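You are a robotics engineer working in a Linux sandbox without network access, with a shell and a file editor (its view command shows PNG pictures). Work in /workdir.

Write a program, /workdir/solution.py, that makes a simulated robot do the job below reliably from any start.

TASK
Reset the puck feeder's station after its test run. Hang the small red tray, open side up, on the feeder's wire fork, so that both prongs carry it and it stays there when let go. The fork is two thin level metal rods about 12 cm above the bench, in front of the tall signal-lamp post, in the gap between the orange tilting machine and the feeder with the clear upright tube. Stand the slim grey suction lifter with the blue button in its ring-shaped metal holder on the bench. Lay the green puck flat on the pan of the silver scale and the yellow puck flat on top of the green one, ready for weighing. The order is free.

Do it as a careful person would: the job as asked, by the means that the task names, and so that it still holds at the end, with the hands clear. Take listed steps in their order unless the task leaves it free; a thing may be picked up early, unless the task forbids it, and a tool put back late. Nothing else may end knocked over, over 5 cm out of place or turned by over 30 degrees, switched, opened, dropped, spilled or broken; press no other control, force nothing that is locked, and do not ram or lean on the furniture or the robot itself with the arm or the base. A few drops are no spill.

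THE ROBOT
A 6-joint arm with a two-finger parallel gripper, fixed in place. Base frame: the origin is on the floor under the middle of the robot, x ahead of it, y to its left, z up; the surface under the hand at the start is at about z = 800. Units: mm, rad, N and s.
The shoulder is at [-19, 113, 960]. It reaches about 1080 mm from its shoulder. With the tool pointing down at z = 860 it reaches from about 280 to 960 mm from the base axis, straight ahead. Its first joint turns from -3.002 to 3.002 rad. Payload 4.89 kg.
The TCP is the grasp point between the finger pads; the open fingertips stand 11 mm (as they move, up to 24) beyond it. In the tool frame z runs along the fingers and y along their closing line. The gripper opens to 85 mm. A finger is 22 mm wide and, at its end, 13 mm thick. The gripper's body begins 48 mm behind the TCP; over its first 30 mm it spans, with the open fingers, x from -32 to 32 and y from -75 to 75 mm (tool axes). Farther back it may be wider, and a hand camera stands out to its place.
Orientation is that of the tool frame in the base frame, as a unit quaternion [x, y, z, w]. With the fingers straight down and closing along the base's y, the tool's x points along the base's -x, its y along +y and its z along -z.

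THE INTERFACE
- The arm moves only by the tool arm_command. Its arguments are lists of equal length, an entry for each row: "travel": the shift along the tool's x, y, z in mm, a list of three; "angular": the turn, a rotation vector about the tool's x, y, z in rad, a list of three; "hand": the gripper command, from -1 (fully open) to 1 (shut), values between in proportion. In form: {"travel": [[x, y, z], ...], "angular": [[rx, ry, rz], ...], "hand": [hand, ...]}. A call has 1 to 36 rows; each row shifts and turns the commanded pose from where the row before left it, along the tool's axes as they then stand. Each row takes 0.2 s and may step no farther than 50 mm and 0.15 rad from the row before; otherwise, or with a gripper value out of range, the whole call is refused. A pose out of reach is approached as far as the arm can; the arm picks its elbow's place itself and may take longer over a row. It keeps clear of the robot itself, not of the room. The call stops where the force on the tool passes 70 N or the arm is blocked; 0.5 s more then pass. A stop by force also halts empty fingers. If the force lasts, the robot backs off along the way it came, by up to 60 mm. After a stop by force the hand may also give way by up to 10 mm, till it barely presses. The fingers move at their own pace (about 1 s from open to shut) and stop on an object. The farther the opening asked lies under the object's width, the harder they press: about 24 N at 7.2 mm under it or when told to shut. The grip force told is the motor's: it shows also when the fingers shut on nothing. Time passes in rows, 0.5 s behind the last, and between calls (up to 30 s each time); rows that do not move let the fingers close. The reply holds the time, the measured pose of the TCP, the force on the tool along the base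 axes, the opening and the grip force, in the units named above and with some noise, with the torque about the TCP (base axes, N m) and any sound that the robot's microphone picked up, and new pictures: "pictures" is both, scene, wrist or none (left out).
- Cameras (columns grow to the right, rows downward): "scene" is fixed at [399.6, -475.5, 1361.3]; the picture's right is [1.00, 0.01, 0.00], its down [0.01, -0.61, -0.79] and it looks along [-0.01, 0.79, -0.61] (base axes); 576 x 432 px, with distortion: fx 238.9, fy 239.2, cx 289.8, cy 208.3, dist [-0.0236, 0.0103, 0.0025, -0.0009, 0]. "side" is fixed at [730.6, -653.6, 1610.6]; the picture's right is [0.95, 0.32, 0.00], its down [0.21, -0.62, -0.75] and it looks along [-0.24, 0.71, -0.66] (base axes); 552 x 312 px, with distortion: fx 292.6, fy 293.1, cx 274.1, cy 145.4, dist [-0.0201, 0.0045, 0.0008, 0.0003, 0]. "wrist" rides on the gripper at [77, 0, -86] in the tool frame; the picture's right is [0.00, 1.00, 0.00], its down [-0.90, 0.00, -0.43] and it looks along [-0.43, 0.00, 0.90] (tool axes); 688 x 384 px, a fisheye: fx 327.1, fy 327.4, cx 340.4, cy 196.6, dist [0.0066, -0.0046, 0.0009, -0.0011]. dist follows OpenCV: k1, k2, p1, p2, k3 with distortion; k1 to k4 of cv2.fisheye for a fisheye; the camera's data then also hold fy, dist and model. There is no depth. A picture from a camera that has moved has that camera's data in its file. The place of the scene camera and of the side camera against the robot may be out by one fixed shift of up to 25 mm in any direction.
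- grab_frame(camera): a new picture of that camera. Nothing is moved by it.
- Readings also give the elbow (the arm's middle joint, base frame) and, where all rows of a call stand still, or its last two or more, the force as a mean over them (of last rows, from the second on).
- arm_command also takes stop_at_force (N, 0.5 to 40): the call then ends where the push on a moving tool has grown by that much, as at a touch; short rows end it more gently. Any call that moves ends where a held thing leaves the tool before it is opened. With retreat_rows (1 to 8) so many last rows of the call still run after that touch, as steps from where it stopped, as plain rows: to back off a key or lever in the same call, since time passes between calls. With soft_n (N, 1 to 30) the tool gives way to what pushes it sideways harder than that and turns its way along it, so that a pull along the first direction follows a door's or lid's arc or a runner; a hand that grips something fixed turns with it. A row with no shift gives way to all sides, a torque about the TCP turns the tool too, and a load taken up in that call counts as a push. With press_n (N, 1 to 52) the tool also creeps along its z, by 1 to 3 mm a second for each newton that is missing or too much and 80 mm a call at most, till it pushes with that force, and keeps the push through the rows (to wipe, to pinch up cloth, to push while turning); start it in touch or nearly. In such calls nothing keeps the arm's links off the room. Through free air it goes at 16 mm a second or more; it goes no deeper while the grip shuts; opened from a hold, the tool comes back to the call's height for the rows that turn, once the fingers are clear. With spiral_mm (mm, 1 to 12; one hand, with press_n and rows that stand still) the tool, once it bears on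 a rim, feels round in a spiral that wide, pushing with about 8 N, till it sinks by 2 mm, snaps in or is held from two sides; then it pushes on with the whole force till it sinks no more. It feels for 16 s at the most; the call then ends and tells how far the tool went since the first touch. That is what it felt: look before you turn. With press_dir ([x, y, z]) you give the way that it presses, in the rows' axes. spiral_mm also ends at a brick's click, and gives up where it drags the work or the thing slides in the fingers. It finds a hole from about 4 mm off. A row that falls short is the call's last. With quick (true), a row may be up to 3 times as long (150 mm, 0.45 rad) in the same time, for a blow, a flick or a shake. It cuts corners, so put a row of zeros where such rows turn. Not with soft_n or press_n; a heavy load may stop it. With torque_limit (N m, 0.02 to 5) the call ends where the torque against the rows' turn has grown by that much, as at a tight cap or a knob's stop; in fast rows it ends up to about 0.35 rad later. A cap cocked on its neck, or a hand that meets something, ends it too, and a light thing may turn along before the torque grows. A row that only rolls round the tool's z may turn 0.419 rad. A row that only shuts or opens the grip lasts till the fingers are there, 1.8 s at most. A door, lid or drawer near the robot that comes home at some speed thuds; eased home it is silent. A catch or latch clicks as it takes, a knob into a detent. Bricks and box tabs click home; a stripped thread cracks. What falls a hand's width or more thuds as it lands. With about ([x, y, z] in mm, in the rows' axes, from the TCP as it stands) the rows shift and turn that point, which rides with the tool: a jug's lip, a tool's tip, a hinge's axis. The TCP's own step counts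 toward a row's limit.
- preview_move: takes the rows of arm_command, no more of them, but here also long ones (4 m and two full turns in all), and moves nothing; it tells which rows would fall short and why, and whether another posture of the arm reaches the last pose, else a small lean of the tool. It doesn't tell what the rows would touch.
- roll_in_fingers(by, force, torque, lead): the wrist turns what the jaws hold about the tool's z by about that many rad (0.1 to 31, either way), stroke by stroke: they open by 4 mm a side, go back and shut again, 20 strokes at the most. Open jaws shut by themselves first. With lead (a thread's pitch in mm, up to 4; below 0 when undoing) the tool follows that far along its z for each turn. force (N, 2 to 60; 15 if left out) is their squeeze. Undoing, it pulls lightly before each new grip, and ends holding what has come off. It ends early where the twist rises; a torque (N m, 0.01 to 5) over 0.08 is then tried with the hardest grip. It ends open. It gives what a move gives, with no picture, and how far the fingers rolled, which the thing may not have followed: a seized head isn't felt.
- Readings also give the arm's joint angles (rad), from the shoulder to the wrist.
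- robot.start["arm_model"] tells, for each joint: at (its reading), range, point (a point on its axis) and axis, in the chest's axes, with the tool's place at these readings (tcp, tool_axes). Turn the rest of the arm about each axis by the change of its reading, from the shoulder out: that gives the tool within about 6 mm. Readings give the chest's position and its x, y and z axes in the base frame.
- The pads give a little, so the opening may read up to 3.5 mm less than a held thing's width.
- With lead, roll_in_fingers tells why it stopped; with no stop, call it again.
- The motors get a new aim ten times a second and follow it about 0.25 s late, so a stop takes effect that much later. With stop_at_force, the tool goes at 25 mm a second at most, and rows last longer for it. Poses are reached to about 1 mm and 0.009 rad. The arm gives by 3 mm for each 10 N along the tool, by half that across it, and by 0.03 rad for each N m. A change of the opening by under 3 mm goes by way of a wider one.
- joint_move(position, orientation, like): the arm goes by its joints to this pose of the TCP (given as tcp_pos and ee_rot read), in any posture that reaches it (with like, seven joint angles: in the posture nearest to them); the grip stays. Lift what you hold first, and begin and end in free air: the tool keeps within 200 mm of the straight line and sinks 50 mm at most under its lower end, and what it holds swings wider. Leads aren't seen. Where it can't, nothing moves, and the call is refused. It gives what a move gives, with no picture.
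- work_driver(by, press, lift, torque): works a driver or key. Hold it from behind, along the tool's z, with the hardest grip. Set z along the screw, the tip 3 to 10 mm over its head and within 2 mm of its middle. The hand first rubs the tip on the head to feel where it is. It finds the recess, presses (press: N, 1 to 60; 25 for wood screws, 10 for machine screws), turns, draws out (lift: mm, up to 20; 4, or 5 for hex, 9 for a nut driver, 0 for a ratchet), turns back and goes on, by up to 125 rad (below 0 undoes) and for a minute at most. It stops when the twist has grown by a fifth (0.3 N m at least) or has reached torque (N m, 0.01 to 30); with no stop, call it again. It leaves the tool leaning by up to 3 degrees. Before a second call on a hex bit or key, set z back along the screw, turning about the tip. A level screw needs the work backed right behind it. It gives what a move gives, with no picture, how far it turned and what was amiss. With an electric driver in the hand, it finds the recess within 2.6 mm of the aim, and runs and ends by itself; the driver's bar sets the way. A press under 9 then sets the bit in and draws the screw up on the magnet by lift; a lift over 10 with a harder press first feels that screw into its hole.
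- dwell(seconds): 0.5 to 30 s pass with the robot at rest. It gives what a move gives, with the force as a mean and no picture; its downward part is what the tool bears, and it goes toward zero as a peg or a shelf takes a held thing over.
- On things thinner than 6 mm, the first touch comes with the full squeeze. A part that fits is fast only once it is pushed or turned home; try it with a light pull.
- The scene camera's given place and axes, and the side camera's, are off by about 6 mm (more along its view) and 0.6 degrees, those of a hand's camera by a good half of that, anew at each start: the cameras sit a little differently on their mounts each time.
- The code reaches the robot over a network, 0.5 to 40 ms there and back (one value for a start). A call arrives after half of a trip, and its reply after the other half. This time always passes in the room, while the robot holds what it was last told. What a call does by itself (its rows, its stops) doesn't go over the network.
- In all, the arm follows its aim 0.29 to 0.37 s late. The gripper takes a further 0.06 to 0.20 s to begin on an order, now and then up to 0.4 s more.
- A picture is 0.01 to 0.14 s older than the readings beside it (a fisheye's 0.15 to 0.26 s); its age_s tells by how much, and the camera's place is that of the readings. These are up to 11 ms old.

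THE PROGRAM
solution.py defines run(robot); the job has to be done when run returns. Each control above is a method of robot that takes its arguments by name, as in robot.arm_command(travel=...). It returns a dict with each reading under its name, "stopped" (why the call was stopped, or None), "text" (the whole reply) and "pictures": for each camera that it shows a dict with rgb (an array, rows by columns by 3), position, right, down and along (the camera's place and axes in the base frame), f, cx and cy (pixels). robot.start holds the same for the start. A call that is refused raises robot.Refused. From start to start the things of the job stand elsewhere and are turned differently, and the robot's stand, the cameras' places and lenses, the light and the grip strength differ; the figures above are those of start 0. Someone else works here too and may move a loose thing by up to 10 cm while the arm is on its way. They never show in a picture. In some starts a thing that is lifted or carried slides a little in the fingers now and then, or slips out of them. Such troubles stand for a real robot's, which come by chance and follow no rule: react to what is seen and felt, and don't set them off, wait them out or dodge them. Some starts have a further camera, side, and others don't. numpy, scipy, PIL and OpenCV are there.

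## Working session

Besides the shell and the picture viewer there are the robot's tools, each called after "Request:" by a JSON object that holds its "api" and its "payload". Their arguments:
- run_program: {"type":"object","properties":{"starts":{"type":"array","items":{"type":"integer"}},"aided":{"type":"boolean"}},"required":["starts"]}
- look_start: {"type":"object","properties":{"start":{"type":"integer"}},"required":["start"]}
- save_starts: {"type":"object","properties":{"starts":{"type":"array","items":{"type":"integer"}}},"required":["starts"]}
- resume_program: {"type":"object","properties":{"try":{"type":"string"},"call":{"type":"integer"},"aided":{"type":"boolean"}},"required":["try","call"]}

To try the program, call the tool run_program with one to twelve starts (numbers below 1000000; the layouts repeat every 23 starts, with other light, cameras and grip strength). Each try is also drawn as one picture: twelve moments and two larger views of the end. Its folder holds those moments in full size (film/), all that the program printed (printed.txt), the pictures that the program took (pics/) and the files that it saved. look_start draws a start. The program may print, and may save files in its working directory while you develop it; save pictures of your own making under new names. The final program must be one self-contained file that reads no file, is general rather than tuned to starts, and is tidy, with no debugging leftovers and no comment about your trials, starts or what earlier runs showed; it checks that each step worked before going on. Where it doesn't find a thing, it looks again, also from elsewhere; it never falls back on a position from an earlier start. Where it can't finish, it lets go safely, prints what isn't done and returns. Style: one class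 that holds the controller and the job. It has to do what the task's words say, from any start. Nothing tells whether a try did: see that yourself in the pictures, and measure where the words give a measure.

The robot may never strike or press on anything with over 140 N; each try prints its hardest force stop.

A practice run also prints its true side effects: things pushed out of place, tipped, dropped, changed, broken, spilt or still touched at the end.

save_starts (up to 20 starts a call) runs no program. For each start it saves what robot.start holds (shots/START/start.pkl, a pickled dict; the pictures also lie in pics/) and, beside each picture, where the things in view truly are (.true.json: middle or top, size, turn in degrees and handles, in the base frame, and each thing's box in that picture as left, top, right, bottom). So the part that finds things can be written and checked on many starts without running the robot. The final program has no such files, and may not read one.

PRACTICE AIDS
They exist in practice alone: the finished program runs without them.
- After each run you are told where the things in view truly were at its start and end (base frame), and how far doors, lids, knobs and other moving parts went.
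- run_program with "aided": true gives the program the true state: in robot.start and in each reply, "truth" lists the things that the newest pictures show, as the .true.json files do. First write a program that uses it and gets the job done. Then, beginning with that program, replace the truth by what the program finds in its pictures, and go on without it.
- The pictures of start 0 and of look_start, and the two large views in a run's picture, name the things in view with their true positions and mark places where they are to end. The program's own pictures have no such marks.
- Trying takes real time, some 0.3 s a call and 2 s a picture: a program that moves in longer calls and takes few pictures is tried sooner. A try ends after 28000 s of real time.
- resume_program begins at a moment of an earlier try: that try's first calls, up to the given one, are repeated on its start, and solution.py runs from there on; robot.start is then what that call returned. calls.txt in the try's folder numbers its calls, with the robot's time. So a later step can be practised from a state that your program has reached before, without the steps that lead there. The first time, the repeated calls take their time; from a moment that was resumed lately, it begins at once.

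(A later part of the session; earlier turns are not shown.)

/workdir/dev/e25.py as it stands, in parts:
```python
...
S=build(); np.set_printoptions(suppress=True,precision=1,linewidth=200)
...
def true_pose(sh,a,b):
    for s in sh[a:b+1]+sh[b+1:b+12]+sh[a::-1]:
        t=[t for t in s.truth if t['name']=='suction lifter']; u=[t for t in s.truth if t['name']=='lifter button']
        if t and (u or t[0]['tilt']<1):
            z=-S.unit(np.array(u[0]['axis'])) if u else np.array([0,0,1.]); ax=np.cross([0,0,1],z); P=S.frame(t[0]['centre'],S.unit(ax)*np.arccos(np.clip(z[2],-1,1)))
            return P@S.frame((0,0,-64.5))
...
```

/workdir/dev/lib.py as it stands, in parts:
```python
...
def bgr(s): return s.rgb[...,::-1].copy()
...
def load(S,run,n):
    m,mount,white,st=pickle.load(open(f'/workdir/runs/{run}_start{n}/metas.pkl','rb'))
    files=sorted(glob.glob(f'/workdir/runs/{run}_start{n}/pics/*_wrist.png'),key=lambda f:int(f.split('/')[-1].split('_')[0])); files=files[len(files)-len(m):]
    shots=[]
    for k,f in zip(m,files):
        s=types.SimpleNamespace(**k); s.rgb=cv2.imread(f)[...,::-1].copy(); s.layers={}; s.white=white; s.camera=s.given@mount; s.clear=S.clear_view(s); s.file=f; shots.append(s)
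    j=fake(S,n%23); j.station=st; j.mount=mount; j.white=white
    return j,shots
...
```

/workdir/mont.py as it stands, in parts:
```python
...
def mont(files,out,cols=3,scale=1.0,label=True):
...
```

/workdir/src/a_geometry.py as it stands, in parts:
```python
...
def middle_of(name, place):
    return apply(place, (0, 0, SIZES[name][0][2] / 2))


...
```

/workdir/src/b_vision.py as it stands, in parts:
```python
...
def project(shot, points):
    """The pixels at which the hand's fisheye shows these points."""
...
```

```bash
cd /workdir && sed -n 1,380p src/c_control.py
```

```text
# ---------------------------------------------------------------- the controller and the job

class StationReset:
    """Finds the station with the hand camera, plans clear moves among its fixtures and does the job.

    A step that goes wrong raises RuntimeError; the job loop then lets go, looks again and retries.
    """

    def __init__(self, robot):
        self.robot = robot
        self.station = None   # the station's frame in the base frame
        self.fork = None      # the middle of the prongs' top
        self.things = {}      # name: pose, of the loose things where they were last seen
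        self.held = None      # name of the thing in the hand
        self.in_hand = None   # its pose in the tool frame
        self.as_taken = None  # the same when it was taken
        self.grip_bias = np.eye(4)  # by which the hand camera sees a load off its true pose
        self.grip_share = 1.0       # of the load's outline that showed when it was taken
        self.mount = np.eye(4)
        self.white = None
        self.command = -1.0
        self.read(robot.start)
        self.measure_arm(robot.start)

    # ------------------------------------------------------------ the arm

    def read(self, reply):
        self.opening = float(reply["width"])
        self.tool = frame(reply["tcp_pos"], Rotation.from_quat(reply["ee_rot"]).as_rotvec())
        heading = heading_of(self.tool, 1) - np.pi / 2
        forward = self.tool[0, 2] * np.cos(heading) + self.tool[1, 2] * np.sin(heading)
        joints = reply["joint angles"]
        nearby = joints[0] - joints[-1]
        self.pose = np.r_[reply["tcp_pos"], nearby + wrap(heading - nearby), np.arctan2(forward, -self.tool[2, 2])]
        if self.held and self.opening < GRIPS[self.held][1] * 0.4:
            name, self.held = self.held, None
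            self.things[name] = frame(np.r_[middle_of(name, self.tool @ self.in_hand)[:2], BENCH])
            raise RuntimeError(f"the {name} slipped out of the fingers")
        return reply

    def measure_arm(self, start):
        model = start["arm_model"]
        points, axes = np.array(model["point"]), np.array(model["axis"])
        side = axes[1]

        def span(a, b):
            return np.linalg.norm(np.cross(points[b] - points[a], side))

        wrist = points[5] + axes[5] * ((points[6] - points[5]) @ axes[5])
        self.arm = SimpleNamespace(
            base=points[0] + start["chest position"], limits=np.array(model["range"])[[0, 1, 3, 4, 6]],
            offsets=(points[[1, 3, 5]] - points[0]) @ side, upper=span(1, 3), fore=span(3, 4),
            link=np.linalg.norm(wrist - points[5]), hand=np.linalg.norm(model["tcp"] - wrist))
        self.arm.limits[0] = np.clip(self.arm.limits[0], -MAST_SWING, np.pi)

    def posture(self, poses):
        """For tool poses: whether the arm takes each with ease, and balls that cover the arm there."""
        arm, axes = self.arm, tool_axes(poses)
        wrist = poses[:, :3] - arm.hand * axes[..., 2] - arm.base
        radius = np.hypot(wrist[:, 0], wrist[:, 1])
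        swing = np.arctan2(wrist[:, 1], wrist[:, 0]) - np.arcsin(np.minimum(arm.offsets[2] / radius, 1))
        out, up = np.c_[np.cos(swing), np.sin(swing), 0 * swing], np.array([0, 0, 1.0])
        side = np.cross(up, out)
        link = np.cross(axes[..., 2], side)
        bend = np.linalg.norm(link, axis=1)
        link = unit(link)
        knee = wrist - arm.link * link
        ahead, above = (knee * out).sum(1), knee[:, 2]
        cosine = (ahead ** 2 + above ** 2 - arm.upper ** 2 - arm.fore ** 2) / (2 * arm.upper * arm.fore)
        elbow = np.arccos(np.clip(cosine, -1, 1))
        shoulder = np.arctan2(ahead, above) - np.arctan2(arm.fore * np.sin(elbow), arm.upper + arm.fore * np.cos(elbow))
        pitch = shoulder + elbow + np.pi / 2 - np.arctan2((link * out).sum(1), link[:, 2])
        roll = np.arctan2((link * axes[..., 1]).sum(1), -(link * axes[..., 0]).sum(1))
        roll = swing - poses[:, 3] + wrap(roll - swing + poses[:, 3])
        joints = np.c_[swing, shoulder, elbow, pitch, roll]
        easy = (((joints > arm.limits[:, 0] + 0.12) & (joints < arm.limits[:, 1] - 0.12)).all(1)
                & (elbow > 0.25) & (bend > 0.3) & (ahead > 120))
        bent = arm.upper * (np.sin(shoulder)[:, None] * out + np.cos(shoulder)[:, None] * up)
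        fore_end = knee + (arm.offsets[1] - arm.offsets[2]) * side
        tubes = [(wrist, knee - 35 * link, 4, 41), (knee, fore_end - 35 * side, 4, 41),
                 (fore_end, bent + arm.offsets[1] * side, 10, 45)]
        centres = np.concatenate([np.linspace(a, b, count, axis=1) for a, b, count, _ in tubes], 1) + arm.base
        return easy, centres, np.concatenate([[radius] * count for _, _, count, radius in tubes])

    def unwound(self, poses):
        """The same tool poses, with the headings counted so that the wrist stays within its turn."""
        poses = np.array(poses, float)
        bearing = np.arctan2(poses[..., 1] - self.arm.base[1], poses[..., 0] - self.arm.base[0]) - 0.2
        poses[..., 3] = bearing + wrap(poses[..., 3] - bearing)
        return poses

    def obstacles(self, skip):
        fixed = [solid for name, solid in FIXTURES.items() if name not in skip]
        if "lifter" not in self.things:
            fixed.append(LOOSE_THINGS_BOUND)
        solids = [placed(self.station, solid) for solid in fixed]
        return solids + [solid_of(name, place) for name, place in self.things.items() if name not in (*skip, self.held)]

    def clearance(self, poses, opening=None, skip=()):
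        """The least room round the arm, the hand and its load at each pose; negative where it can't be."""
        shape, poses = np.shape(poses)[:-1], np.reshape(poses, (-1, 5))
        balls = hand_balls(GRIPS[self.held][1] if self.held else opening or self.opening)
        own = len(balls)
        if self.held:
            (length, width, height), radius = SIZES[self.held]
            rim = outline((length, width), radius, np.linspace(0, height, 2 + int(height / 40)))[::4]
            points = np.r_[rim, (rim + np.roll(rim, 1, 0)) / 2, rim[::3] * (0.4, 0.4, 1)]
            balls = np.r_[balls, np.c_[apply(self.in_hand, points), np.zeros(len(points))]]
        easy, arm_centres, arm_radii = self.posture(poses)
        centres = balls[:, :3] @ tool_axes(poses[easy]).swapaxes(1, 2) + poses[easy, None, :3]
        room = (centres[:, FINGER_BALLS:own, 2] - balls[FINGER_BALLS:own, 3]).min(1) - BENCH
        if self.held and "bench" not in skip:
            room = np.minimum(room, centres[:, own:, 2].min(1) - BENCH)
        own_base = prism(frame(self.arm.base - (0, 0, 100)), (400, 400, 340), 200)
        room = np.minimum(room, room_among([own_base], centres, balls[:, 3]))
        centres, radii = np.concatenate([centres, arm_centres[easy]], 1), np.r_[balls[:, 3], arm_radii]
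        room = np.minimum(room, room_among(self.obstacles(skip), centres, radii))
        result = np.full(len(poses), -100.0)
        result[easy] = room
        return result.reshape(shape)

    def best_ways(self, ways, costs, opening=None, skip=(), least=3.0, heading=None):
        """Those lists of tool poses that have room; first the roomy and cheap ones that need little turning."""
        ways = np.array(ways)
        ways[..., 3] += (self.unwound(ways[:, 0]) - ways[:, 0])[:, None, 3]
        room = self.clearance(ways, opening, skip).min(1)
        turns = np.abs(ways[:, 0, 3] - (self.pose[3] if heading is None else heading))
        costs = costs + 0.15 * np.maximum(18 - room, 0) + 0.15 * turns
        return [ways[k] for k in np.argsort(costs) if room[k] > least]

    def rows(self, poses):
        frames = [self.tool] + [tool_frame(pose) for pose in poses]
        steps = [np.linalg.inv(a) @ b for a, b in zip(frames, frames[1:])]
        return {"travel": [step[:3, 3].tolist() for step in steps], "hand": [self.command] * len(steps),
                "angular": [Rotation.from_matrix(step[:3, :3]).as_rotvec().tolist() for step in steps]}

    def reaches(self, corners):
        """Whether the robot itself lets the arm follow these poses."""
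        poses = interpolate([self.pose, *corners], 150, 0.6)[1:37]
        return "row" not in str(self.robot.preview_move(**self.rows(poses)).get("would fall short"))

    def send(self, corners, step=35.0, touch=None):
        """Move through tool poses in straight lines; True if a touch ended the move."""
        poses = interpolate([self.pose, *corners], step, 0.13)[1:]
        options = {"stop_at_force": touch} if touch else {}
        for first in range(0, len(poses), 36):
            reply = self.read(self.robot.arm_command(**self.rows(poses[first:first + 36]), **options))
            if touch and "as much as was asked" in (reply["stopped"] or ""):
                return True
            if reply["stopped"]:
                raise RuntimeError(f"a move was cut short ({reply['stopped']})")
        if np.linalg.norm(self.pose[:3] - poses[-1, :3]) > 10:
            raise RuntimeError("the arm fell short of its aim")
        return False

    def trim(self, pose, tolerance=0.8):
        """Go the short way to a pose and take out what is left of the error."""
        for _ in range(4):
            error = pose - self.pose
            if np.linalg.norm(error[:3]) < tolerance and np.abs(error[3:]).max() < 0.006:
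                break
            self.send([pose], step=15.0)

    def drafts(self, start, goal, rise):
        """The corners of routes, straight or by a hub, at several heights; with a load also low ones that climb late."""
        floors = {max(start[2], goal[2]), start[2]} if self.held else {max(start[2], goal[2])}
        hubs, middle = [self.at(*hub)[:2] for hub in HUBS], (start + goal) / 2
        yield [start, goal]
        for height in [floor + step for floor in floors for step in (0, 25, 60, 120, 200, 300, 400) if step <= rise]:
            first, last = np.r_[start[:2], height, start[3:]], np.r_[goal[:2], height, goal[3:]]
            turns = [[np.r_[hub, height, pose[3:]] for pose in poses]
                     for hub in hubs for poses in ([middle], [start, goal])]
            for via in [[], *turns]:
                if len(via) == 1:
                    yield [start, *via, goal]
                if height > goal[2] - 15:
                    yield [start, first, *via, last, goal]
                    continue
                for short in (0, 80, 160):
                    foot = last + np.r_[short * unit([first, *via][-1][:2] - last[:2]), 0, 0, 0]
                    yield [start, first, *via, foot, np.r_[foot[:2], goal[2:]], goal]

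    def routes(self, start, goal, rise, skip=()):
        """The corners of routes that keep clear of everything, the best first."""
        @functools.lru_cache(maxsize=None)
        def grade(leg):
            """2 for a roomy leg, 1 for a tight one, 0 for a blocked one; near the ends there may be less room."""
            poses = interpolate(np.array(leg), 15, 0.08)
            room = self.clearance(poses, skip=skip)
            gone = np.linalg.norm((poses[:, None] - [start, goal]) * (1, 1, 1, 150, 150), axis=2)
            return sum((room > np.minimum((ends + widening * gone).min(1), most)).all()
                       for widening, most in ((0.06, 20), (0.02, 8)))

        ends, tight = np.minimum(self.clearance([start, goal], skip=skip), 20) - 3, []
        for route in sorted(self.drafts(start, goal, rise), key=self.route_cost):
            legs = [(tuple(a), tuple(b)) for a, b in zip(route, route[1:])][::-1]
            if all(map(grade, legs)):
                if min(map(grade, legs)) == 2:
                    yield route[1:]
                else:
                    tight.append(route[1:])
        yield from tight

    def route_cost(self, route):
        """Short routes are best; a load is carried low, where a slip does the least harm."""
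        route = np.array(route)
        lengths = np.linalg.norm(np.diff(route, axis=0) * (1, 1, 1, 120, 120), axis=1)
        if not self.held:
            return lengths.sum()
        heights = (route[1:, 2] + route[:-1, 2]) / 2 - route[:, 2].min()
        return lengths @ (1 + heights / 50) + self.overflight(route)

    def overflight(self, route):
        """A cost for carrying the load over the blocks or the bench's edge, where a slip would do harm."""
        floor = route[:, :3] * (1, 1, 0) + (0, 0, BENCH)
        legs = np.diff(floor, axis=0)
        points = floor[:-1] + np.linspace(0, 1, 30)[:, None, None] * legs
        risky = (points - self.station[:3, 3]) @ self.station[:3, 0] < BENCH_EDGE + 40
        if "block tray" in self.things:
            risky |= distance_to(solid_of("block tray", self.things["block tray"]), points) < 35
        return 4 * risky.mean(0) @ np.linalg.norm(legs, axis=1)

    def travel(self, ways, skip=()):
        """Go to the first pose of the first way that can be reached, and return that way."""
        for rise, way in itertools.product((30, 400) if self.held else (400,), ways[:5]):
            for route in itertools.islice(self.routes(self.pose, way[0], rise, skip), 4):
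                if self.reaches([*route, *way[1:]]):
                    self.follow(route, skip)
                    return way
        raise RuntimeError("no clear way for the arm")

    def follow(self, route, skip):
        """Move along a route: briskly in the open, slowly and by feel where it is narrow."""
        step = 25.0 if self.held else 40.0
        poses = interpolate([self.pose, *route], step, 0.11)
        narrow = self.clearance(poses[1:], skip=skip) < 18
        for by_feel, rows in itertools.groupby(range(len(narrow)), narrow.__getitem__):
            if self.send(poses[1:][list(rows)], step + 5, touch=8 if by_feel else None):
                here = np.linalg.norm((poses - self.pose) * (1, 1, 1, 150, 150), axis=1).argmin()
                self.send([poses[max(here - 1, 0)]], step=10.0)
                raise RuntimeError("something is in the way")

    def set_opening(self, opening):
        self.command = float(np.clip(1 - 2 * opening / FULLY_OPEN, -1, 1))
        self.read(self.robot.arm_command(travel=[[0, 0, 0]], angular=[[0, 0, 0]], hand=[self.command]))

    # ------------------------------------------------------------ looking

    def at(self, x, y, z=BENCH):
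        """A point of the station's frame in the base frame."""
        return apply(self.station, (x, y, z))

    def snap(self):
        """A picture of the hand camera, with the arm at rest."""
        self.read(self.robot.dwell(seconds=0.5))
        picture = self.robot.grab_frame(camera="wrist")["pictures"]["wrist"]
        axes = np.array([picture["right"], picture["down"], picture["along"]]).T
        given = frame(picture["position"], Rotation.from_matrix(axes).as_rotvec())
        shot = SimpleNamespace(
            rgb=np.asarray(picture["rgb"]), given=given, camera=given @ self.mount, tool=self.tool,
            opening=self.opening, focal=np.array([picture["f"], picture.get("fy", picture["f"])]),
            centre=np.array([picture["cx"], picture["cy"]]), dist=np.asarray(picture.get("dist", [0.0]), float),
            white=self.white, layers={})
        shot.clear = clear_view(shot)
        if self.white is None:
            self.white = shot.white = white_level([shot])
        return shot

    def look_at(self, point, distance, heading, slant):
        """Picture a point from about this distance, heading and slant, or the nearest that has room."""
        turn, tip, stretch = np.reshape(np.meshgrid(
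            np.arange(-12, 12) * 15 * DEG, np.arange(-2, 4) * 10 * DEG, (1.0, 1.25, 1.6)), (3, -1))
        poses = np.zeros((len(turn), 5))
        poses[:, 3], poses[:, 4] = heading + turn, slant + tip - SIGHT_ANGLE
        sight = distance * stretch[:, None] * (-np.sin(SIGHT_ANGLE), 0, np.cos(SIGHT_ANGLE))
        poses[:, :3] = point - np.einsum("nij,nj->ni", tool_axes(poses), CAMERA_AT + sight)
        self.travel(self.best_ways(poses[:, None], np.abs(turn) + 2.5 * np.abs(tip) + 2 * stretch, least=25))
        return self.snap()

    def survey(self, views):
        """Pictures of the work area from many sides."""
        self.set_opening(FULLY_OPEN)
        facing, shots = heading_of(self.station), []
        for x, y, distance, heading, slant in views:
            with contextlib.suppress(RuntimeError):
                shots.append(self.look_at(self.at(x, y), distance, facing + heading * DEG, slant * DEG))
        if len(shots) < 2:
            raise RuntimeError("no room to look from")
        return shots

    def fork_views(self):
        """Pictures into the gap between the tilting machine and the feeder, one after the other."""
        for x, y, z, heading, lean in FORK_VIEWS:
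            pose = np.r_[self.at(x, y, z), heading_of(self.station) + heading * DEG, lean * DEG]
            with contextlib.suppress(RuntimeError):
                self.travel(self.best_ways([[pose]], 0, least=12))
                yield self.snap()

    def find_station(self):
        """Look round from high up; the slots give the station's heading, the orange cradle its rough place."""
        self.send([np.r_[self.pose[:2], max(self.pose[2], LOOKOUT_HEIGHT), self.pose[3:]]])
        shots = [self.snap()]
        swing = np.arctan2(self.pose[1], self.pose[0])
        for fan in ((-18, 8, 34), (-32, -5, 21, 48)):
            facing = swing + wrap(2 * (slot_heading(shots) - swing)) / 2
            for angle in sorted(facing + np.array(fan) * DEG, reverse=bool(self.pose[3] > facing)):
                place = self.arm.base[:2] + 470 * np.array([np.cos(angle), np.sin(angle)])
                pose = np.r_[place, LOOKOUT_HEIGHT, angle, -5 * DEG]
                if self.reaches([pose]):
                    self.send([pose], step=45.0)
                    shots.append(self.snap())
            turned = frame(turn=(0, 0, facing))
            grid = plane(turned, (0, 1100), (-700, 1100), CRADLE[2, 3], 8.0)
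            orange, _ = mean_over(shots, "orange", grid, least=2)
            match = cv2.blur(orange ** 2, (13, 37)) - 0.5 * cv2.blur(orange ** 2, (25, 49))
            rough = frame(grid.reshape(-1, 3)[match.argmax()] - apply(turned, CRADLE[:3, 3])) @ turned
            if match.max() > 0.25 and self.pin_station(shots, rough, 140, 1.5):
                return shots
        raise RuntimeError("the station was not found")

    def pin_station(self, shots, rough, reach, step):
        """Place the station's frame by the ring of the holder; False if that doesn't show."""
        ring, plainness = holder_ring(shots, rough, reach, step)
        if plainness > 0.13:
            self.station = frame((ring - apply(rough, HOLDER_AT)) * (1, 1, 0)) @ rough
        return plainness > 0.13

    def map_station(self):
        """Find the station, correct the hand camera's mounting and note where the loose things are."""
        far = self.find_station()
        near = self.survey(SURVEY)
        self.white = white_level(far + near)
        for shot in far + near:
            shot.white, shot.layers = self.white, {}
        self.mount = mount_error(far + near)
        for shot in far + near:
            shot.camera = shot.given @ self.mount
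        turn = wrap(2 * (slot_heading(far + near) - heading_of(self.station))) / 2
        if not self.pin_station(near, self.station @ frame(turn=(0, 0, turn)), 50, 0.5):
            self.station = None
            raise RuntimeError("the lifter's holder was not found")
        for name in SIZES:
            self.note(name, far + near)

    def find_fork(self):
        shots = []
        for shot in self.fork_views():
            shots.append(shot)
            offset = prong_offset(shots, self.station) if len(shots) > 1 else None
            if offset is not None:
                self.fork = self.at(offset, 0, PRONG_TOP)
                return
        raise RuntimeError("the fork was not found")

    def note(self, name, shots, near=None):
        """Note where these pictures show a thing, anywhere or near a point; False if they don't."""
        area = self.station, *WORK_AREA
        if near is not None:
            reach = 130 + max(SIZES[name][0][:2]) * 0.7
            area = frame(near * (1, 1, 0), (0, 0, heading_of(self.station))), (-reach, reach), (-reach, reach)
        screens, hints = [placed(self.station, FIXTURES["holder"])], []
        upper = self.things.get("yellow puck") if name == "green puck" and not self.held else None
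        if upper is not None and upper[2, 3] > BENCH + 10:
            screens.append(solid_of("yellow puck", upper))
            hints.append(frame(upper[:3, 3] - (0, 0, PUCK_HEIGHT)))
        place = find_thing(shots, name, area, screens, hints, self.things.get(name) if len(shots) == 1 else None)
        if place is not None:
            self.things[name] = place
        return place is not None

    def locate(self, *names):
        """Look at things that lie together from two sides; if one isn't there, search the whole bench."""
        missing = list(names)
        if names[0] in self.things:
            middle = middle_of(names[0], self.things[names[0]])
            self.set_opening(FULLY_OPEN)
            if np.linalg.norm((middle - self.at(0, 0))[:2]) < 110:
                shots = list(itertools.islice(self.fork_views(), 2))
```

```bash
cd /workdir && sed -n 380,700p src/c_control.py; cat src/z_run.py
```

```text
                shots = list(itertools.islice(self.fork_views(), 2))
            else:
                shots = [self.look_at(middle, 310, self.pose[3], 22 * DEG)]
                side = -1 if self.pose[3] > np.arctan2(middle[1], middle[0]) else 1
                shots.append(self.look_at(middle, 310, self.pose[3] + side * 65 * DEG, 32 * DEG))
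            missing = [name for name in names if len(shots) < 2 or not self.note(name, shots, middle)]
        for views in (SURVEY, WIDE_SURVEY):
            if missing:
                for name in missing:
                    self.things.pop(name, None)
                shots = self.survey(views)
                seen = [name for name in SIZES if self.note(name, shots)]
                missing = [name for name in missing if name not in seen]
        if missing:
            raise RuntimeError(f"the {missing[0]} was not found")

    def measure_grip(self):
        """See how far the load has slid or turned in the fingers since it was taken; returns the picture."""
        shot, best, best_share = self.snap(), None, 0.3
        for turn, slide in itertools.product((0, 0.15, -0.15, 0.35, -0.35), range(0, 43, 7)):
            sunk = frame((0, 0, -slide)) @ self.tool @ frame(turn=(0, turn, 0)) @ self.in_hand
            place, share = fit_outline([shot], self.held, sunk, self.tool, GRIP_PLAY)
            if share > best_share:
                best, best_share = place, share + 0.02
            if best_share > 0.85 * self.grip_share:
                break
        if best is None:
            raise RuntimeError(f"the {self.held} doesn't sit in the fingers as it should")
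        self.in_hand = np.linalg.inv(self.tool @ self.grip_bias) @ best
        return shot

    def check_grip(self, name):
        """Whether the shut fingers hold a thing as planned; this picture is what later ones are compared with."""
        _, width, slack = GRIPS[name]
        if abs(self.opening - width) > slack:
            return False
        place = self.things[name]
        seen, self.grip_share = fit_outline([self.snap()], name, place, self.tool, GRIP_PLAY)
        self.grip_bias = np.linalg.inv(self.tool) @ seen @ np.linalg.inv(place) @ self.tool
        return self.grip_share > 0.5 and np.linalg.norm(self.grip_bias[:3, 3]) < 6

    # ------------------------------------------------------------ taking and setting down

    @contextlib.contextmanager
    def supposing(self, held, in_hand=None):
        """Plan as if the hand held this load."""
        now = self.held, self.in_hand
        self.held, self.in_hand = held, in_hand
        try:
            yield
        finally:
            self.held, self.in_hand = now

    def grasps(self, name, place, direct, least=3.0):
        """Ways (hover, lifted, grip) to take a thing from `place`; first those with a free way out."""
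        grips, liked = grip_poses(name, place, direct)
        ways = np.stack([shifted(grips, 75), shifted(grips, 38), grips], 1)
        skip = (name, "scale", "green puck") if place[2, 3] > BENCH + 10 and name != "lifter" else (name,)
        lifted = self.unwound(ways[:, 1])
        outward = np.r_[self.at(*OPEN_MIDDLE)[:2] - place[:2, 3], 0, 0, 0]
        with self.supposing(None):
            exits = self.clearance(np.linspace(lifted, lifted + outward, 6), GRIPS[name][1], skip).min(0)
            costs = 2 * np.abs(grips[:, 4] - liked) + 0.06 * np.clip(15 - exits, 0, 25)
            return self.best_ways(ways, costs, GRIPS[name][0], skip, least)

    def direct_grasps(self, name, place, least=3.0):
        """The best ways to take a thing from `place` that let it go on to its goal by a low route."""
        def leads_on(way):
            with self.supposing(name, np.linalg.inv(tool_frame(way[-1])) @ place):
                routes = (next(self.routes(way[1], entry, 30), None) for entry, *_ in self.goal_ways(way[1])[:2])
                return any(route and self.route_cost([way[1], *route]) < LONGEST_CARRY for route in routes)

        return list(itertools.islice(filter(leads_on, self.grasps(name, place, True, least)[:10]), 3))

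    def goal_ways(self, start):
        """Ways (entry, ..., over, seat) to bring the load from the pose `start` to where it belongs."""
        if self.held == "tray":
            return self.fork_ways()
        seats = self.holding_at(self.goal(self.held), start[3] + np.arange(-12, 12) * 15 * DEG)
        if self.held == "lifter":
            beside = np.r_[55 * unit(self.at(*OPEN_MIDDLE) - self.at(*HOLDER_AT)), 0, 0]
            poses = [shifted(seats, up=70) + beside, shifted(seats, up=70), shifted(seats, up=38), seats]
        else:
            ahead = 45 * np.c_[np.cos(seats[:, 3]), np.sin(seats[:, 3]), np.zeros((len(seats), 3))]
            poses = [shifted(seats, up=28) + ahead * (self.held == "yellow puck"), shifted(seats, up=9), seats]
        return self.best_ways(np.stack(poses, 1), 0, skip=CARRIERS[self.held], least=8, heading=start[3])

    def fork_ways(self):
        """Ways (entry, over, seat) to slide the held tray in above the prongs and lower it onto them."""
        across, along = self.station[:3, 0], self.station[:3, 1]
        twist = wrap(2 * heading_of(tool_frame((0, 0, 0, 0, FORK_LEAN)) @ self.in_hand)) / 2
        ways, costs = [], []
        for turn, tilt, x, y in itertools.product((2, 4, 6), (-3, -1.5, 0, 1.5, 3), (0, 3, 6), (0, -3)):
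            heading = heading_of(self.station) + (90 + turn) * DEG - twist
            seat, = self.holding_at(self.fork + x * across + y * along, [heading], tilt * DEG)
            over = shifted(seat, up=PRONG_TIP_RISE + 5 + abs(tilt))
            ways.append([shifted(over, up=7) + np.r_[12 * across - 140 * along, 0, 0], over, seat])
            costs.append(0.04 * turn + 0.12 * abs(tilt) + 0.04 * x - 0.05 * y)
        return self.best_ways(ways, np.array(costs), skip=CARRIERS["tray"])

    def pick(self, name, direct):
        """Take a thing, with a last look from just above it; False if there is no room for such a grip."""
        opening = GRIPS[name][0]
        for _ in range(4):
            planned = self.things[name]
            ways = self.direct_grasps(name, planned) if direct else self.grasps(name, planned, False, 0)
            if not ways:
                return False
            self.set_opening(opening)
            way = self.travel(ways)
            if not self.note(name, [self.snap()], middle_of(name, planned)):
                self.locate(name)
                continue
            ways = self.grasps(name, self.things[name], direct, 2 if direct else -1)
            change = [np.linalg.norm((other[-1] - way[-1]) * (1, 1, 1, 100, 200)) for other in ways]
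            if min(change, default=np.inf) < 18:
                break
        else:
            raise RuntimeError(f"the {name} didn't stay in view")
        hover, lifted, grip = ways[int(np.argmin(change))]
        if self.send([lifted], touch=5):
            self.send([hover])
            raise RuntimeError(f"something is in the way of the {name}")
        self.trim(lifted)
        blocked = self.send([grip], step=4.0, touch=4)
        if not blocked:
            self.trim(grip)
            self.set_opening(0)
        if blocked or not self.check_grip(name):
            self.set_opening(opening)
            self.send([hover])
            raise RuntimeError(f"the fingers missed the {name}")
        self.held = name
        self.in_hand = self.as_taken = np.linalg.inv(self.tool) @ self.things[name]
        self.send([shifted(grip, up=4), lifted], step=8.0)
        return True

    def holding_at(self, point, headings, tilt=0.0):
        """Tool poses that hold the load upright, or tilted a little, with its underside at this point."""
        up = self.in_hand[:3, 2]
        poses = aimed(point, headings, np.arctan2(-up[0], -up[2]) + np.atleast_1d(tilt))
        poses[:, :3] -= tool_axes(poses) @ self.in_hand[:3, 3]
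        return poses

    def lower(self, seat, slack=5.0):
        """Lower the load till something carries it; True if that is at the height of `seat`."""
        touched = self.send([shifted(seat, up=-slack - 2)], step=1.5, touch=3)
        return touched and abs(self.pose[2] - seat[2]) < slack

    def release(self, skip=()):
        """Open the fingers a little and draw them back along their own line."""
        name, self.held = self.held, None
        self.things[name] = self.tool @ self.in_hand
        self.set_opening(self.opening + (13 if name == "tray" else 20))
        self.back_off((name, *skip))

    def back_off(self, skip):
        backs = shifted(np.tile(self.pose, (7, 1)), np.arange(0, 70, 10)[:, None])
        room = self.clearance(backs, skip=skip)
        free = np.logical_and.accumulate(room > min(room[0], 6) - 3)
        self.send([backs[max(free.sum() - 1, 3)]], step=6.0, touch=4)

    def deliver(self):
        """Bring the load to where it belongs, feel it seated and let go."""
        name, skip = self.held, CARRIERS[self.held]
        self.travel(self.goal_ways(self.pose))
        for ahead, aside, up in ((0, 0, 0), (0, 0, 2), (3, 0, 3), (-3, 0, 3), (0, 3, 4), (0, -3, 4)):
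            shot = self.measure_grip()
            slide = np.linalg.norm((self.in_hand @ np.linalg.inv(self.as_taken))[:3, 3])
            if name == "tray" and (slide > 11 or abs(self.in_hand[1, 2]) > np.sin(3.5 * DEG)):
                raise RuntimeError("the tray has slid too far in the fingers")
            if name == "yellow puck":
                self.note("green puck", [shot], middle_of("green puck", self.things["green puck"]))
            ways = self.goal_ways(self.pose)[:5]
            for way in ways:
                way[:, :3] += apply(frame(turn=(0, 0, way[0, 3])), (ahead, aside, 0))
                way[:-1, 2] += up
            *way_in, seat = self.travel(ways, skip)
            self.trim(way_in[0])
            if not self.send(way_in[1:], step=5.0, touch=4):
                self.trim(way_in[-1])
                if self.lower(seat):
                    return self.release(skip)
                self.send(way_in[-1:], step=5.0)
            self.send([np.r_[self.pose[:2], way_in[0][2:]], way_in[0]] if name == "lifter" else way_in[:1], step=8.0)
        raise RuntimeError(f"the {name} could not be seated")

    def set_aside(self, handy=False):
        """Set the load down on a free spot of the bench; if `handy`, so that it can go on to its goal from there."""
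        upright = self.holding_at(self.pose[:3], [0.0])[0, 4]
        tilt = np.round((self.pose[4] - upright) / (np.pi / 2)) * np.pi / 2 * (self.held == "lifter")
        points = plane(self.station, *SPARE_AREA, BENCH + LIFTER_RADIUS * (tilt != 0), 40.0).reshape(-1, 3)
        headings = self.pose[3] + np.arange(-8, 9) * 20 * DEG
        seats = np.concatenate([self.holding_at(point, headings, tilt) for point in points])
        costs = np.linalg.norm(seats[:, :2] - self.pose[:2], axis=1) / 300
        if self.held == "tray":
            twist = heading_of(self.tool @ self.in_hand) - self.pose[3]
            costs += 2 * np.abs(np.cos(seats[:, 3] + twist - heading_of(self.station)))
            costs += np.abs(apply(np.linalg.inv(self.station), seats[:, :3])[:, 0] - 60) / 120
        ways = np.stack([shifted(seats, up=40), shifted(seats, up=15), seats], 1)
        ways = self.best_ways(ways, costs, skip=("bench",), least=15)
        if handy:
            serving = (way for way in ways[:80] if self.direct_grasps(self.held, tool_frame(way[-1]) @ self.in_hand, 10))
            ways = list(itertools.islice(serving, 3)) or ways
        above, _, seat = self.travel(ways)
        place = tool_frame(seat) @ self.in_hand
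        with contextlib.suppress(RuntimeError):
            self.measure_grip()
        if self.held:
            seat, = self.holding_at(place[:3, 3], [seat[3]], tilt)
            self.trim(shifted(seat, up=25))
            if not self.send([shifted(seat, up=12)], step=4.0, touch=3):
                self.lower(seat, slack=12)
            self.release()

    # ------------------------------------------------------------ the job

    def goal(self, name):
        """Where the middle of a thing's underside belongs."""
        if name == "lifter":
            return self.at(*HOLDER_AT[:2], BENCH + SEAT_HEIGHT)
        if name == "tray":
            return self.fork
        if name == "green puck":
            return apply(self.things["scale"], (0, PAN_OFFSET, SCALE_SIZE[2]))
        return apply(self.things["green puck"], (0, 0, PUCK_HEIGHT))

    def is_done(self, name):
        """Whether a thing was last seen where it belongs."""
        needs = {"green puck": "scale" in self.things, "tray": self.fork is not None,
                 "yellow puck": name == "yellow puck" and self.is_done("green puck")}
        if name not in self.things or name == self.held or not needs.get(name, True):
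            return False
        place = self.things[name]
        off = place[:3, 3] - self.goal(name)
        sideways, slant = {"lifter": (9, 14), "tray": (11, 7), "green puck": (22, 7), "yellow puck": (7, 7)}[name]
        askew = name == "tray" and abs(np.cos(heading_of(place) - heading_of(self.station))) > np.sin(9 * DEG)
        return np.hypot(*off[:2]) < sideways and abs(off[2]) < 5 and slant_of(place) < slant * DEG and not askew

    def bring(self, name):
        """Put a thing where it belongs, by way of a free spot if no grip suits both places, and look at it there."""
        if name == "tray" and self.fork is None:
            self.find_fork()
        if name == "green puck":
            self.locate("scale")
            self.clear_yellow_puck()
        for _ in range(3):
            if self.pick(name, direct=True):
                self.deliver()
                return self.locate(name, *["scale"] * (name == "green puck"))
            if not self.pick(name, direct=False):
                break
            self.set_aside(handy=True)
        raise RuntimeError(f"no room to take the {name}")

    def clear_yellow_puck(self):
        """Take the yellow puck away if it lies on the green one or on the pan's middle."""
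        if "yellow puck" in self.things:
            yellow = self.things["yellow puck"][:3, 3]
            on_green = np.linalg.norm(yellow - self.goal("yellow puck")) < 40 and yellow[2] > BENCH + 10
            if on_green or np.linalg.norm((yellow - self.goal("green puck"))[:2]) < 62:
                if not self.pick("yellow puck", direct=False):
                    raise RuntimeError("no room to take the yellow puck away")
                self.set_aside()

    def drop_here(self):
        """Lower the load straight down till something carries it, and let go."""
        self.send([np.r_[self.pose[:2], BENCH + 20, self.pose[3:]]], step=5.0, touch=3)
        self.release()

    def let_go(self):
        """After trouble: set down what is still held and get the fingers clear."""
        for way_out in (self.set_aside, self.set_aside, self.drop_here):
            if self.held:
                with contextlib.suppress(RuntimeError, self.robot.Refused):
                    way_out()
        with contextlib.suppress(RuntimeError, self.robot.Refused):
            self.release() if self.held else self.back_off(JOB)

    def attempt(self, action, *arguments):
        try:
            action(*arguments)
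            return True
        except (RuntimeError, self.robot.Refused) as trouble:
            print(f"trouble: {trouble}")
            if self.station is not None:
                self.let_go()
            return False

    def work(self):
        """Bring the things one by one, each again and again if need be, and look them all over at the end."""
        tries, inspected = dict.fromkeys(JOB, 0), False
        doubted = {name for name in JOB if name not in self.things}
        while True:
            for name in [name for name in JOB[::-1] if name in doubted and tries[name] < MOST_TRIES]:
                if self.attempt(self.locate, name):
                    doubted.remove(name)
                else:
                    tries[name] += MOST_TRIES / 3
            todo = [name for name in JOB if tries[name] < MOST_TRIES and not self.is_done(name)
                    and (name != "yellow puck" or self.is_done("green puck"))]
            if todo:
                name = min(todo, key=lambda name: tries[name] // 3)
                tries[name] += 1
                if name not in doubted and not self.attempt(self.bring, name):
                    doubted |= {name, "green puck"} if name == "yellow puck" else {name}
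            elif inspected:
                return
            else:
                doubted, inspected = set(JOB), True

    def run(self):
        if any(self.attempt(self.map_station) for _ in range(3)):
            self.work()
            self.attempt(self.park)
        undone = [name for name in JOB if self.station is None or not self.is_done(name)]
        print("not done: " + ", ".join(undone) if undone else "done")

    def park(self):
        self.look_at(self.at(-20, -520), 480, heading_of(self.station), 10 * DEG)
        self.set_opening(FULLY_OPEN)


def run(robot):
    StationReset(robot).run()
```

```bash
cd /workdir && cat dev/lib.py dev/log.py dev/t_lie.py dev/e25.py dev/ed.py dev/show.sh; cat /tmp/t.py; ls runs
```

```text
import sys,pickle,types,numpy as np,cv2,json,glob
sys.path.insert(0,'/workdir')
def build(*extra):
    src=''.join(open('/workdir/src/'+f).read() for f in ('a_geometry.py','b_vision.py','c_control.py')+extra)
    m=types.ModuleType('sol'); exec(compile(src,'sol','exec'),m.__dict__); return m
from mont import mont
def bgr(s): return s.rgb[...,::-1].copy()
import tab2
def fake(S,n):
    class R:
        def __init__(s,st): s.start=st
        def dwell(s,**k): return s.start
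        def grab_frame(s,**k): return s.start
        def preview_move(s,**k): return {}
    j=S.StationReset(R(pickle.load(open(f'/workdir/shots/{n}/start.pkl','rb'))))
    o,a,_=tab2.station(n); j.station=S.frame(np.r_[o,0],(0,0,a)); return j
STARTS=[1,3,4,5,7,11,12,13,17,19,21,32]
def survey(S,n,run='011',cal=True):
    import os
    A,B,F,rough=pickle.load(open(f'/workdir/runs/{run}_start{n}/survey.pkl','rb'))
    j=fake(S,n); w=S.white_level(A+B)
    for s in A+B+F: s.white=w; s.layers={}; s.clear=S.clear_view(s)
    f=f'/workdir/runs/{run}_start{n}/mount.npy'
    if not os.path.exists(f): np.save(f,S.mount_error(A+B))
    j.mount=np.load(f); j.white=w
    if cal:
        for s in A+B+F: s.camera=s.given@j.mount
    return j,A,B,F
def rgb_over(S,shots,pts):
    out=[]
    for s in shots:
        p=S.project(s,pts); m=S.sample(s.clear,p)
        out.append((cv2.remap(s.rgb,p.astype(np.float32),None,cv2.INTER_CUBIC)*(0.3+0.7*m[...,None])).astype(np.uint8)[::-1,:,::-1])
    return out
def load(S,run,n):
    m,mount,white,st=pickle.load(open(f'/workdir/runs/{run}_start{n}/metas.pkl','rb'))
    files=sorted(glob.glob(f'/workdir/runs/{run}_start{n}/pics/*_wrist.png'),key=lambda f:int(f.split('/')[-1].split('_')[0])); files=files[len(files)-len(m):]
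    shots=[]
    for k,f in zip(m,files):
        s=types.SimpleNamespace(**k); s.rgb=cv2.imread(f)[...,::-1].copy(); s.layers={}; s.white=white; s.camera=s.given@mount; s.clear=S.clear_view(s); s.file=f; shots.append(s)
    j=fake(S,n%23); j.station=st; j.mount=mount; j.white=white
    return j,shots
def from_station(S,j,p):
    return np.r_[j.at(*p[:3]),S.heading_of(j.station)+p[3]*S.DEG,p[4]*S.DEG]
def nearest(S,j,pose,opening,k=4):
    b=S.hand_balls(opening); c=S.apply(S.tool_frame(pose),b[:,:3]); r=b[:,3]
    e,ac,ar=j.posture(pose[None]); c=np.r_[c,ac[0]]; r=np.r_[r,ar]; out=[]
    for name,(pl,h,rad) in S.FIXTURES.items():
        d=S.distance_to((j.station@pl,h,rad),c)-r; i=d.argmin(); out.append((round(float(d[i]),1),name,b[i].round().tolist() if i<len(b) else 'arm%d'%(i-len(b))))
    return sorted(out)[:k]


def run(robot):
    import pickle,time,traceback
    np.set_printoptions(suppress=True,linewidth=220,precision=1)
    out=open('log.txt','w'); state=dict(truth=[],clock=0,n=0,rep=None,calls=0); metas=[]
    def log(*a): print('%4d %6.1f'%(state['calls'],state['clock']),*a,file=out,flush=True)
    class Rob:
        Refused=robot.Refused; start=robot.start
        def __getattr__(s,k):
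            def f(**kw):
                r=getattr(robot,k)(**kw); state['calls']+=1
                if k=='grab_frame': state['truth']=r.get('truth') or []; state['n']+=1
                if 'clock' in r: state['clock']=r['clock']
                if 'wrist_force' in r:
                    state['rep']=r
                    extra=[l for l in r['text'].split('\n') if l.split(':')[0] not in('clock','tcp_pos','ee_rot','wrist_force','moment','width','finger_force','joint angles','elbow','chest position','chest axes','mean force',"joints allow a turn about the tool's z of")]
                    if any('as much as was asked' not in l for l in extra) or (r['stopped'] and kw.get('stop_at_force')!=3): log('   !',k,r['tcp_pos'],'F',r['wrist_force'],'w',r['width'],' | '.join(extra)[:220])
                if k=='preview_move' and 'row' in str(r.get('would fall short')): log('   preview',r['text'][-150:])
                return r
            return f
    TN={'tray':'catch tray','lifter':'suction lifter','green puck':'puck','yellow puck':'puck','scale':'bench scale','block tray':'block tray'}
    def vs(name,P):
        c=apply(P,(0,0,64.5)) if name=='lifter' else middle_of(name,P)
        tt=[t for t in state['truth'] if t['name']==TN[name]]
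        s='at %s slant %.1f'%(c,slant_of(P)/DEG)
        if tt:
            t=min(tt,key=lambda t:np.linalg.norm(t['centre']-c)); s+=' ERR %s true tilt %s'%(c-t['centre'],t.get('tilt'))
            if name=='tray': s+=' yawerr %.1f'%(wrap(2*(heading_of(P)-(t['yaw']+90)*DEG))/2/DEG)
        return s
    G=globals(); fo=G['fit_outline']; shares=[]
    def fo2(*a):
        r=fo(*a); shares.append(round(r[1],2)); return r
    G['fit_outline']=fo2
    class J(StationReset):
        def st(s,p=None):
            p=s.pose if p is None else p
            return np.r_[apply(np.linalg.inv(s.station),p[:3]),(p[3]-heading_of(s.station))/DEG,p[4]/DEG] if s.station is not None else p
        def snap(s):
            sh=super().snap(); sh.n=state['n']-1
            metas.append(dict({k:v for k,v in vars(sh).items() if k not in('rgb','layers','clear')},held=s.held,in_hand=s.in_hand,things=dict(s.things),truth=state['truth'],station=s.station))
            return sh
        def note(s,name,shots,near=None):
            shares.clear(); r=super().note(name,shots,near)
            log('note',name,'pics',shots[0].n,'-',shots[-1].n,'shares',list(map(float,shares)),vs(name,s.things[name]) if r else 'NOT FOUND'); return r
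        def measure_grip(s):
            shares.clear(); old=s.in_hand
            try: sh=super().measure_grip()
            finally: log('grip',s.held,'pic',state['n']-1,'shares',len(shares),list(map(float,shares[:3])),max(shares,default=0))
            d=s.in_hand@np.linalg.inv(old)
            log('     moved',d[:3,3],Rotation.from_matrix(d[:3,:3]).as_rotvec()/DEG,vs(s.held,s.tool@s.in_hand),'| before:',vs(s.held,s.tool@old).split('ERR')[-1]); return sh
        def lower(s,seat,slack=5.0):
            r=super().lower(seat,slack); log('lower',r,'dz %.1f'%(s.pose[2]-seat[2]),s.st(),'F',state['rep']['wrist_force']); return r
        def pick(s,name,direct):
            log('PICK',name,direct)
            if not super().pick(name,direct): log('no room'); return False
            d=s.grip_bias; log('picked',s.st(),'w',s.opening,'F',state['rep']['wrist_force'],state['rep']['finger_force'],'bias',d[:3,3],Rotation.from_matrix(d[:3,:3]).as_rotvec()/DEG,'share %.2f'%s.grip_share); return True
        def check_grip(s,name):
            r=super().check_grip(name)
            if not r: log('BAD GRIP w',s.opening,s.grip_share,s.grip_bias[:3,3])
            return r
        def release(s,skip=()):
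            super().release(skip); log('released',s.st())
        def find_fork(s):
            super().find_fork(); tt=[t for t in state['truth'] if 'fork' in t['name']]; log('fork',s.fork,s.fork-tt[0]['top'] if tt else '','mount',s.mount[:3,3])
        def attempt(s,action,*a):
            def act(*a):
                try: action(*a)
                except Exception as e: log('TROUBLE',e,s.st(),[f.name for f in traceback.extract_tb(e.__traceback__)][1:]); raise
            return super().attempt(act,*a)
    j=J(Rob())
    try: (G.get('main') or J.run)(j)
    finally:
        log('END cpu %.0f pics %d'%(time.process_time(),state['n'])); pickle.dump((metas,j.mount,j.white,j.station),open('metas.pkl','wb'))


def main(j):
    global JOB
    JOB=('lifter',)
    rng=np.random.default_rng(int(abs(j.robot.start['joint angles'][0]*1e4+j.robot.start['tcp_pos'][0]*10+np.asarray(j.robot.start['pictures']['wrist']['rgb']).sum())))
    j.map_station(); deliver=j.deliver
    def bad():
        j.deliver=deliver
        j.travel(j.goal_ways(j.pose))
        p=j.pose.copy(); p[4]+=rng.choice([-1,1])*rng.uniform(12,25)*DEG; p[:3]+=j.station[:3,1]*rng.uniform(20,80); j.send([p])
        j.set_opening(70); j.robot.dwell(seconds=2); j.set_opening(0)
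    j.deliver=bad
    j.work(); print('lifter done',j.is_done('lifter'))
# lifter finder on logged picture groups: e25.py run starts...
import sys,time,re; sys.path.insert(0,'dev')
from lib import *
S=build(); np.set_printoptions(suppress=True,precision=1,linewidth=200)
fo=S.fit_outline; shares=[]
def fo2(*a):
    r=fo(*a); shares.append(round(float(r[1]),2)); return r
S.fit_outline=fo2
def true_pose(sh,a,b):
    for s in sh[a:b+1]+sh[b+1:b+12]+sh[a::-1]:
        t=[t for t in s.truth if t['name']=='suction lifter']; u=[t for t in s.truth if t['name']=='lifter button']
        if t and (u or t[0]['tilt']<1):
            z=-S.unit(np.array(u[0]['axis'])) if u else np.array([0,0,1.]); ax=np.cross([0,0,1],z); P=S.frame(t[0]['centre'],S.unit(ax)*np.arccos(np.clip(z[2],-1,1)))
            return P@S.frame((0,0,-64.5))
if __name__=='__main__':
  run=sys.argv[1]
  for n in map(int,sys.argv[2:]):
    j,sh=load(S,run,n); L=[l for l in open(f'runs/{run}_start{n}/log.txt') if 'note lifter' in l][:9]; out=[]
    for l in L[1:]:
        a,b=map(int,re.search(r'pics (\d+) - (\d+)',l).groups()); T=true_pose(sh,a,b); j.things={'lifter':S.frame((1,-1,0))@T}
        near=None if b-a>1 else S.middle_of('lifter',T)+(20,20,0)
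        shares.clear(); t=time.time(); r=j.note('lifter',sh[a:b+1],near); P=j.things['lifter']
        print(n,'%d-%d'%(a,b),'tilt %d'%(S.slant_of(T)/S.DEG),shares[:2],'..',shares[6:],('err %s %.1f'%(S.apply(P,(0,0,64.5))-S.apply(T,(0,0,64.5)),np.arccos(min(1,P[:3,2]@T[:3,2]))/S.DEG)) if r else 'NOT FOUND','%.1fs'%(time.time()-t))
A,B,C='/workdir/src/a_geometry.py','/workdir/src/b_vision.py','/workdir/src/c_control.py'
def sub(path, old, new):
    s=open(path).read()
    assert s.count(old)==1, (s.count(old),old[:60])
    open(path,'w').write(s.replace(old,new))
def between(path, a, b, new):
    s=open(path).read(); i=s.index(a); k=s.index(b,i) if b else len(s)
    open(path,'w').write(s[:i]+new+s[k:])
#!/bin/bash
# usage: show.sh run start [pattern] [context]
f=/workdir/runs/$1_start$2/log.txt
cut -c1-${W:-215} $f | sed 's/the force on the tool changed by as much as was asked; the commanded pose now lies.*/TOUCH/; s/; the commanded pose is.*//' | grep -E -B${4:-0} -A${4:-0} "${3:-.}"
import sys; sys.path.insert(0,'dev')
from e25 import *
ims=[]
for n,a,b in ((1,13,14),(7,16,17),(15,13,14),(9,15,21),(9,13,14),(15,15,21),(4,13,14),(12,16,17)):
    j,sh=load(S,'017',n); T=true_pose(sh,a,b); shots=sh[a:b+1]; m=S.middle_of('lifter',T)
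    area=S.frame(m*(1,1,0),(0,0,S.heading_of(j.station))),(-150,150),(-150,150)
    g=S.plane(*area,820,1.0)
    d=S.mean_over(shots,'dark',g,2)[0][::-1]; bl=S.mean_over(shots,'blue',g,2)[0][::-1]
    im=(np.stack([np.maximum(bl,0),d,d],-1)*255).astype(np.uint8).copy()
    G=S.lying_guesses(shots,area)
    for k,P in enumerate(G):
        q=S.apply(np.linalg.inv(area[0]),S.apply(P,[(0,0,0),(0,0,118)]))[:,:2]*(1,-1)+150; q=q.astype(int)
        cv2.line(im,tuple(q[0]),tuple(q[1]),(0,0,255),1); cv2.putText(im,str(k),tuple(q[1]),0,0.4,(0,255,0))
    print(n,a,[(S.middle_of('lifter',P)-m).round().tolist()+[round(np.arccos(min(1,P[:3,2]@T[:3,2]))/S.DEG)] for P in G],'share at truth %.2f'%S.fit_outline(shots,'lifter',T,S.frame(m),(8,8,0,0,0,.15))[1])
    ims+=[im]
mont(ims,'/tmp/m.png',4,1.3)
002_start1
004_start0
005_start0
006_start11
007_start0
008_start0
008_start1
008_start2
009_start1
010_start4
011_start1
011_start11
011_start12
011_start13
011_start17
011_start19
011_start21
011_start3
011_start32
011_start4
011_start5
011_start7
012_start2
013_start0
013_start1
013_start11
013_start13
013_start4
013_start7
014_start10
014_start12
014_start14
014_start15
014_start16
014_start3
014_start5
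014_start6
014_start8
014_start9
015_start6
016_start0
016_start3
016_start6
016_start8
017_start1
017_start12
017_start15
017_start4
017_start7
017_start9
```

```bash
cd /workdir && cat mont.py && cat > /tmp/t2.py <<'E'
import sys; sys.path.insert(0,'dev')
from e25 import *
ims=[]
for n,a,b in ((1,13,14),(7,16,17),(15,13,14),(9,13,14),(4,13,14),(12,16,17)):
    j,sh=load(S,'017',n); T=true_pose(sh,a,b); shots=sh[a:b+1]; m=S.middle_of('lifter',T)
    for s in shots:
        p=S.project(s,m).astype(int); im=np.pad(bgr(s),((90,90),(90,90),(0,0)))[p[1]:p[1]+180,p[0]:p[0]+180]
        ims.append(im)
mont(ims,'/tmp/m.png',4,2.0)
E
python3 /tmp/t2.py
```

```text
import sys,cv2,numpy as np
def mont(files,out,cols=3,scale=1.0,label=True):
    ims=[]
    for f in files:
        im=cv2.imread(f) if isinstance(f,str) else f
        if scale!=1: im=cv2.resize(im,None,fx=scale,fy=scale,interpolation=cv2.INTER_CUBIC if scale>1 else cv2.INTER_AREA)
        ims.append(im)
    h=max(i.shape[0] for i in ims);w=max(i.shape[1] for i in ims)
    rows=(len(ims)+cols-1)//cols
    M=np.zeros((rows*h,cols*w,3),np.uint8)
    for k,i in enumerate(ims):
        M[k//cols*h:k//cols*h+i.shape[0],k%cols*w:k%cols*w+i.shape[1]]=i
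        if label and isinstance(files[k],str): cv2.putText(M,files[k][-32:],(k%cols*w+3,k//cols*h+12),0,0.4,(0,255,255),1)
    cv2.imwrite(out,M)
if __name__=='__main__':
    mont(sys.argv[4:],sys.argv[1],int(sys.argv[2]),float(sys.argv[3]))
```

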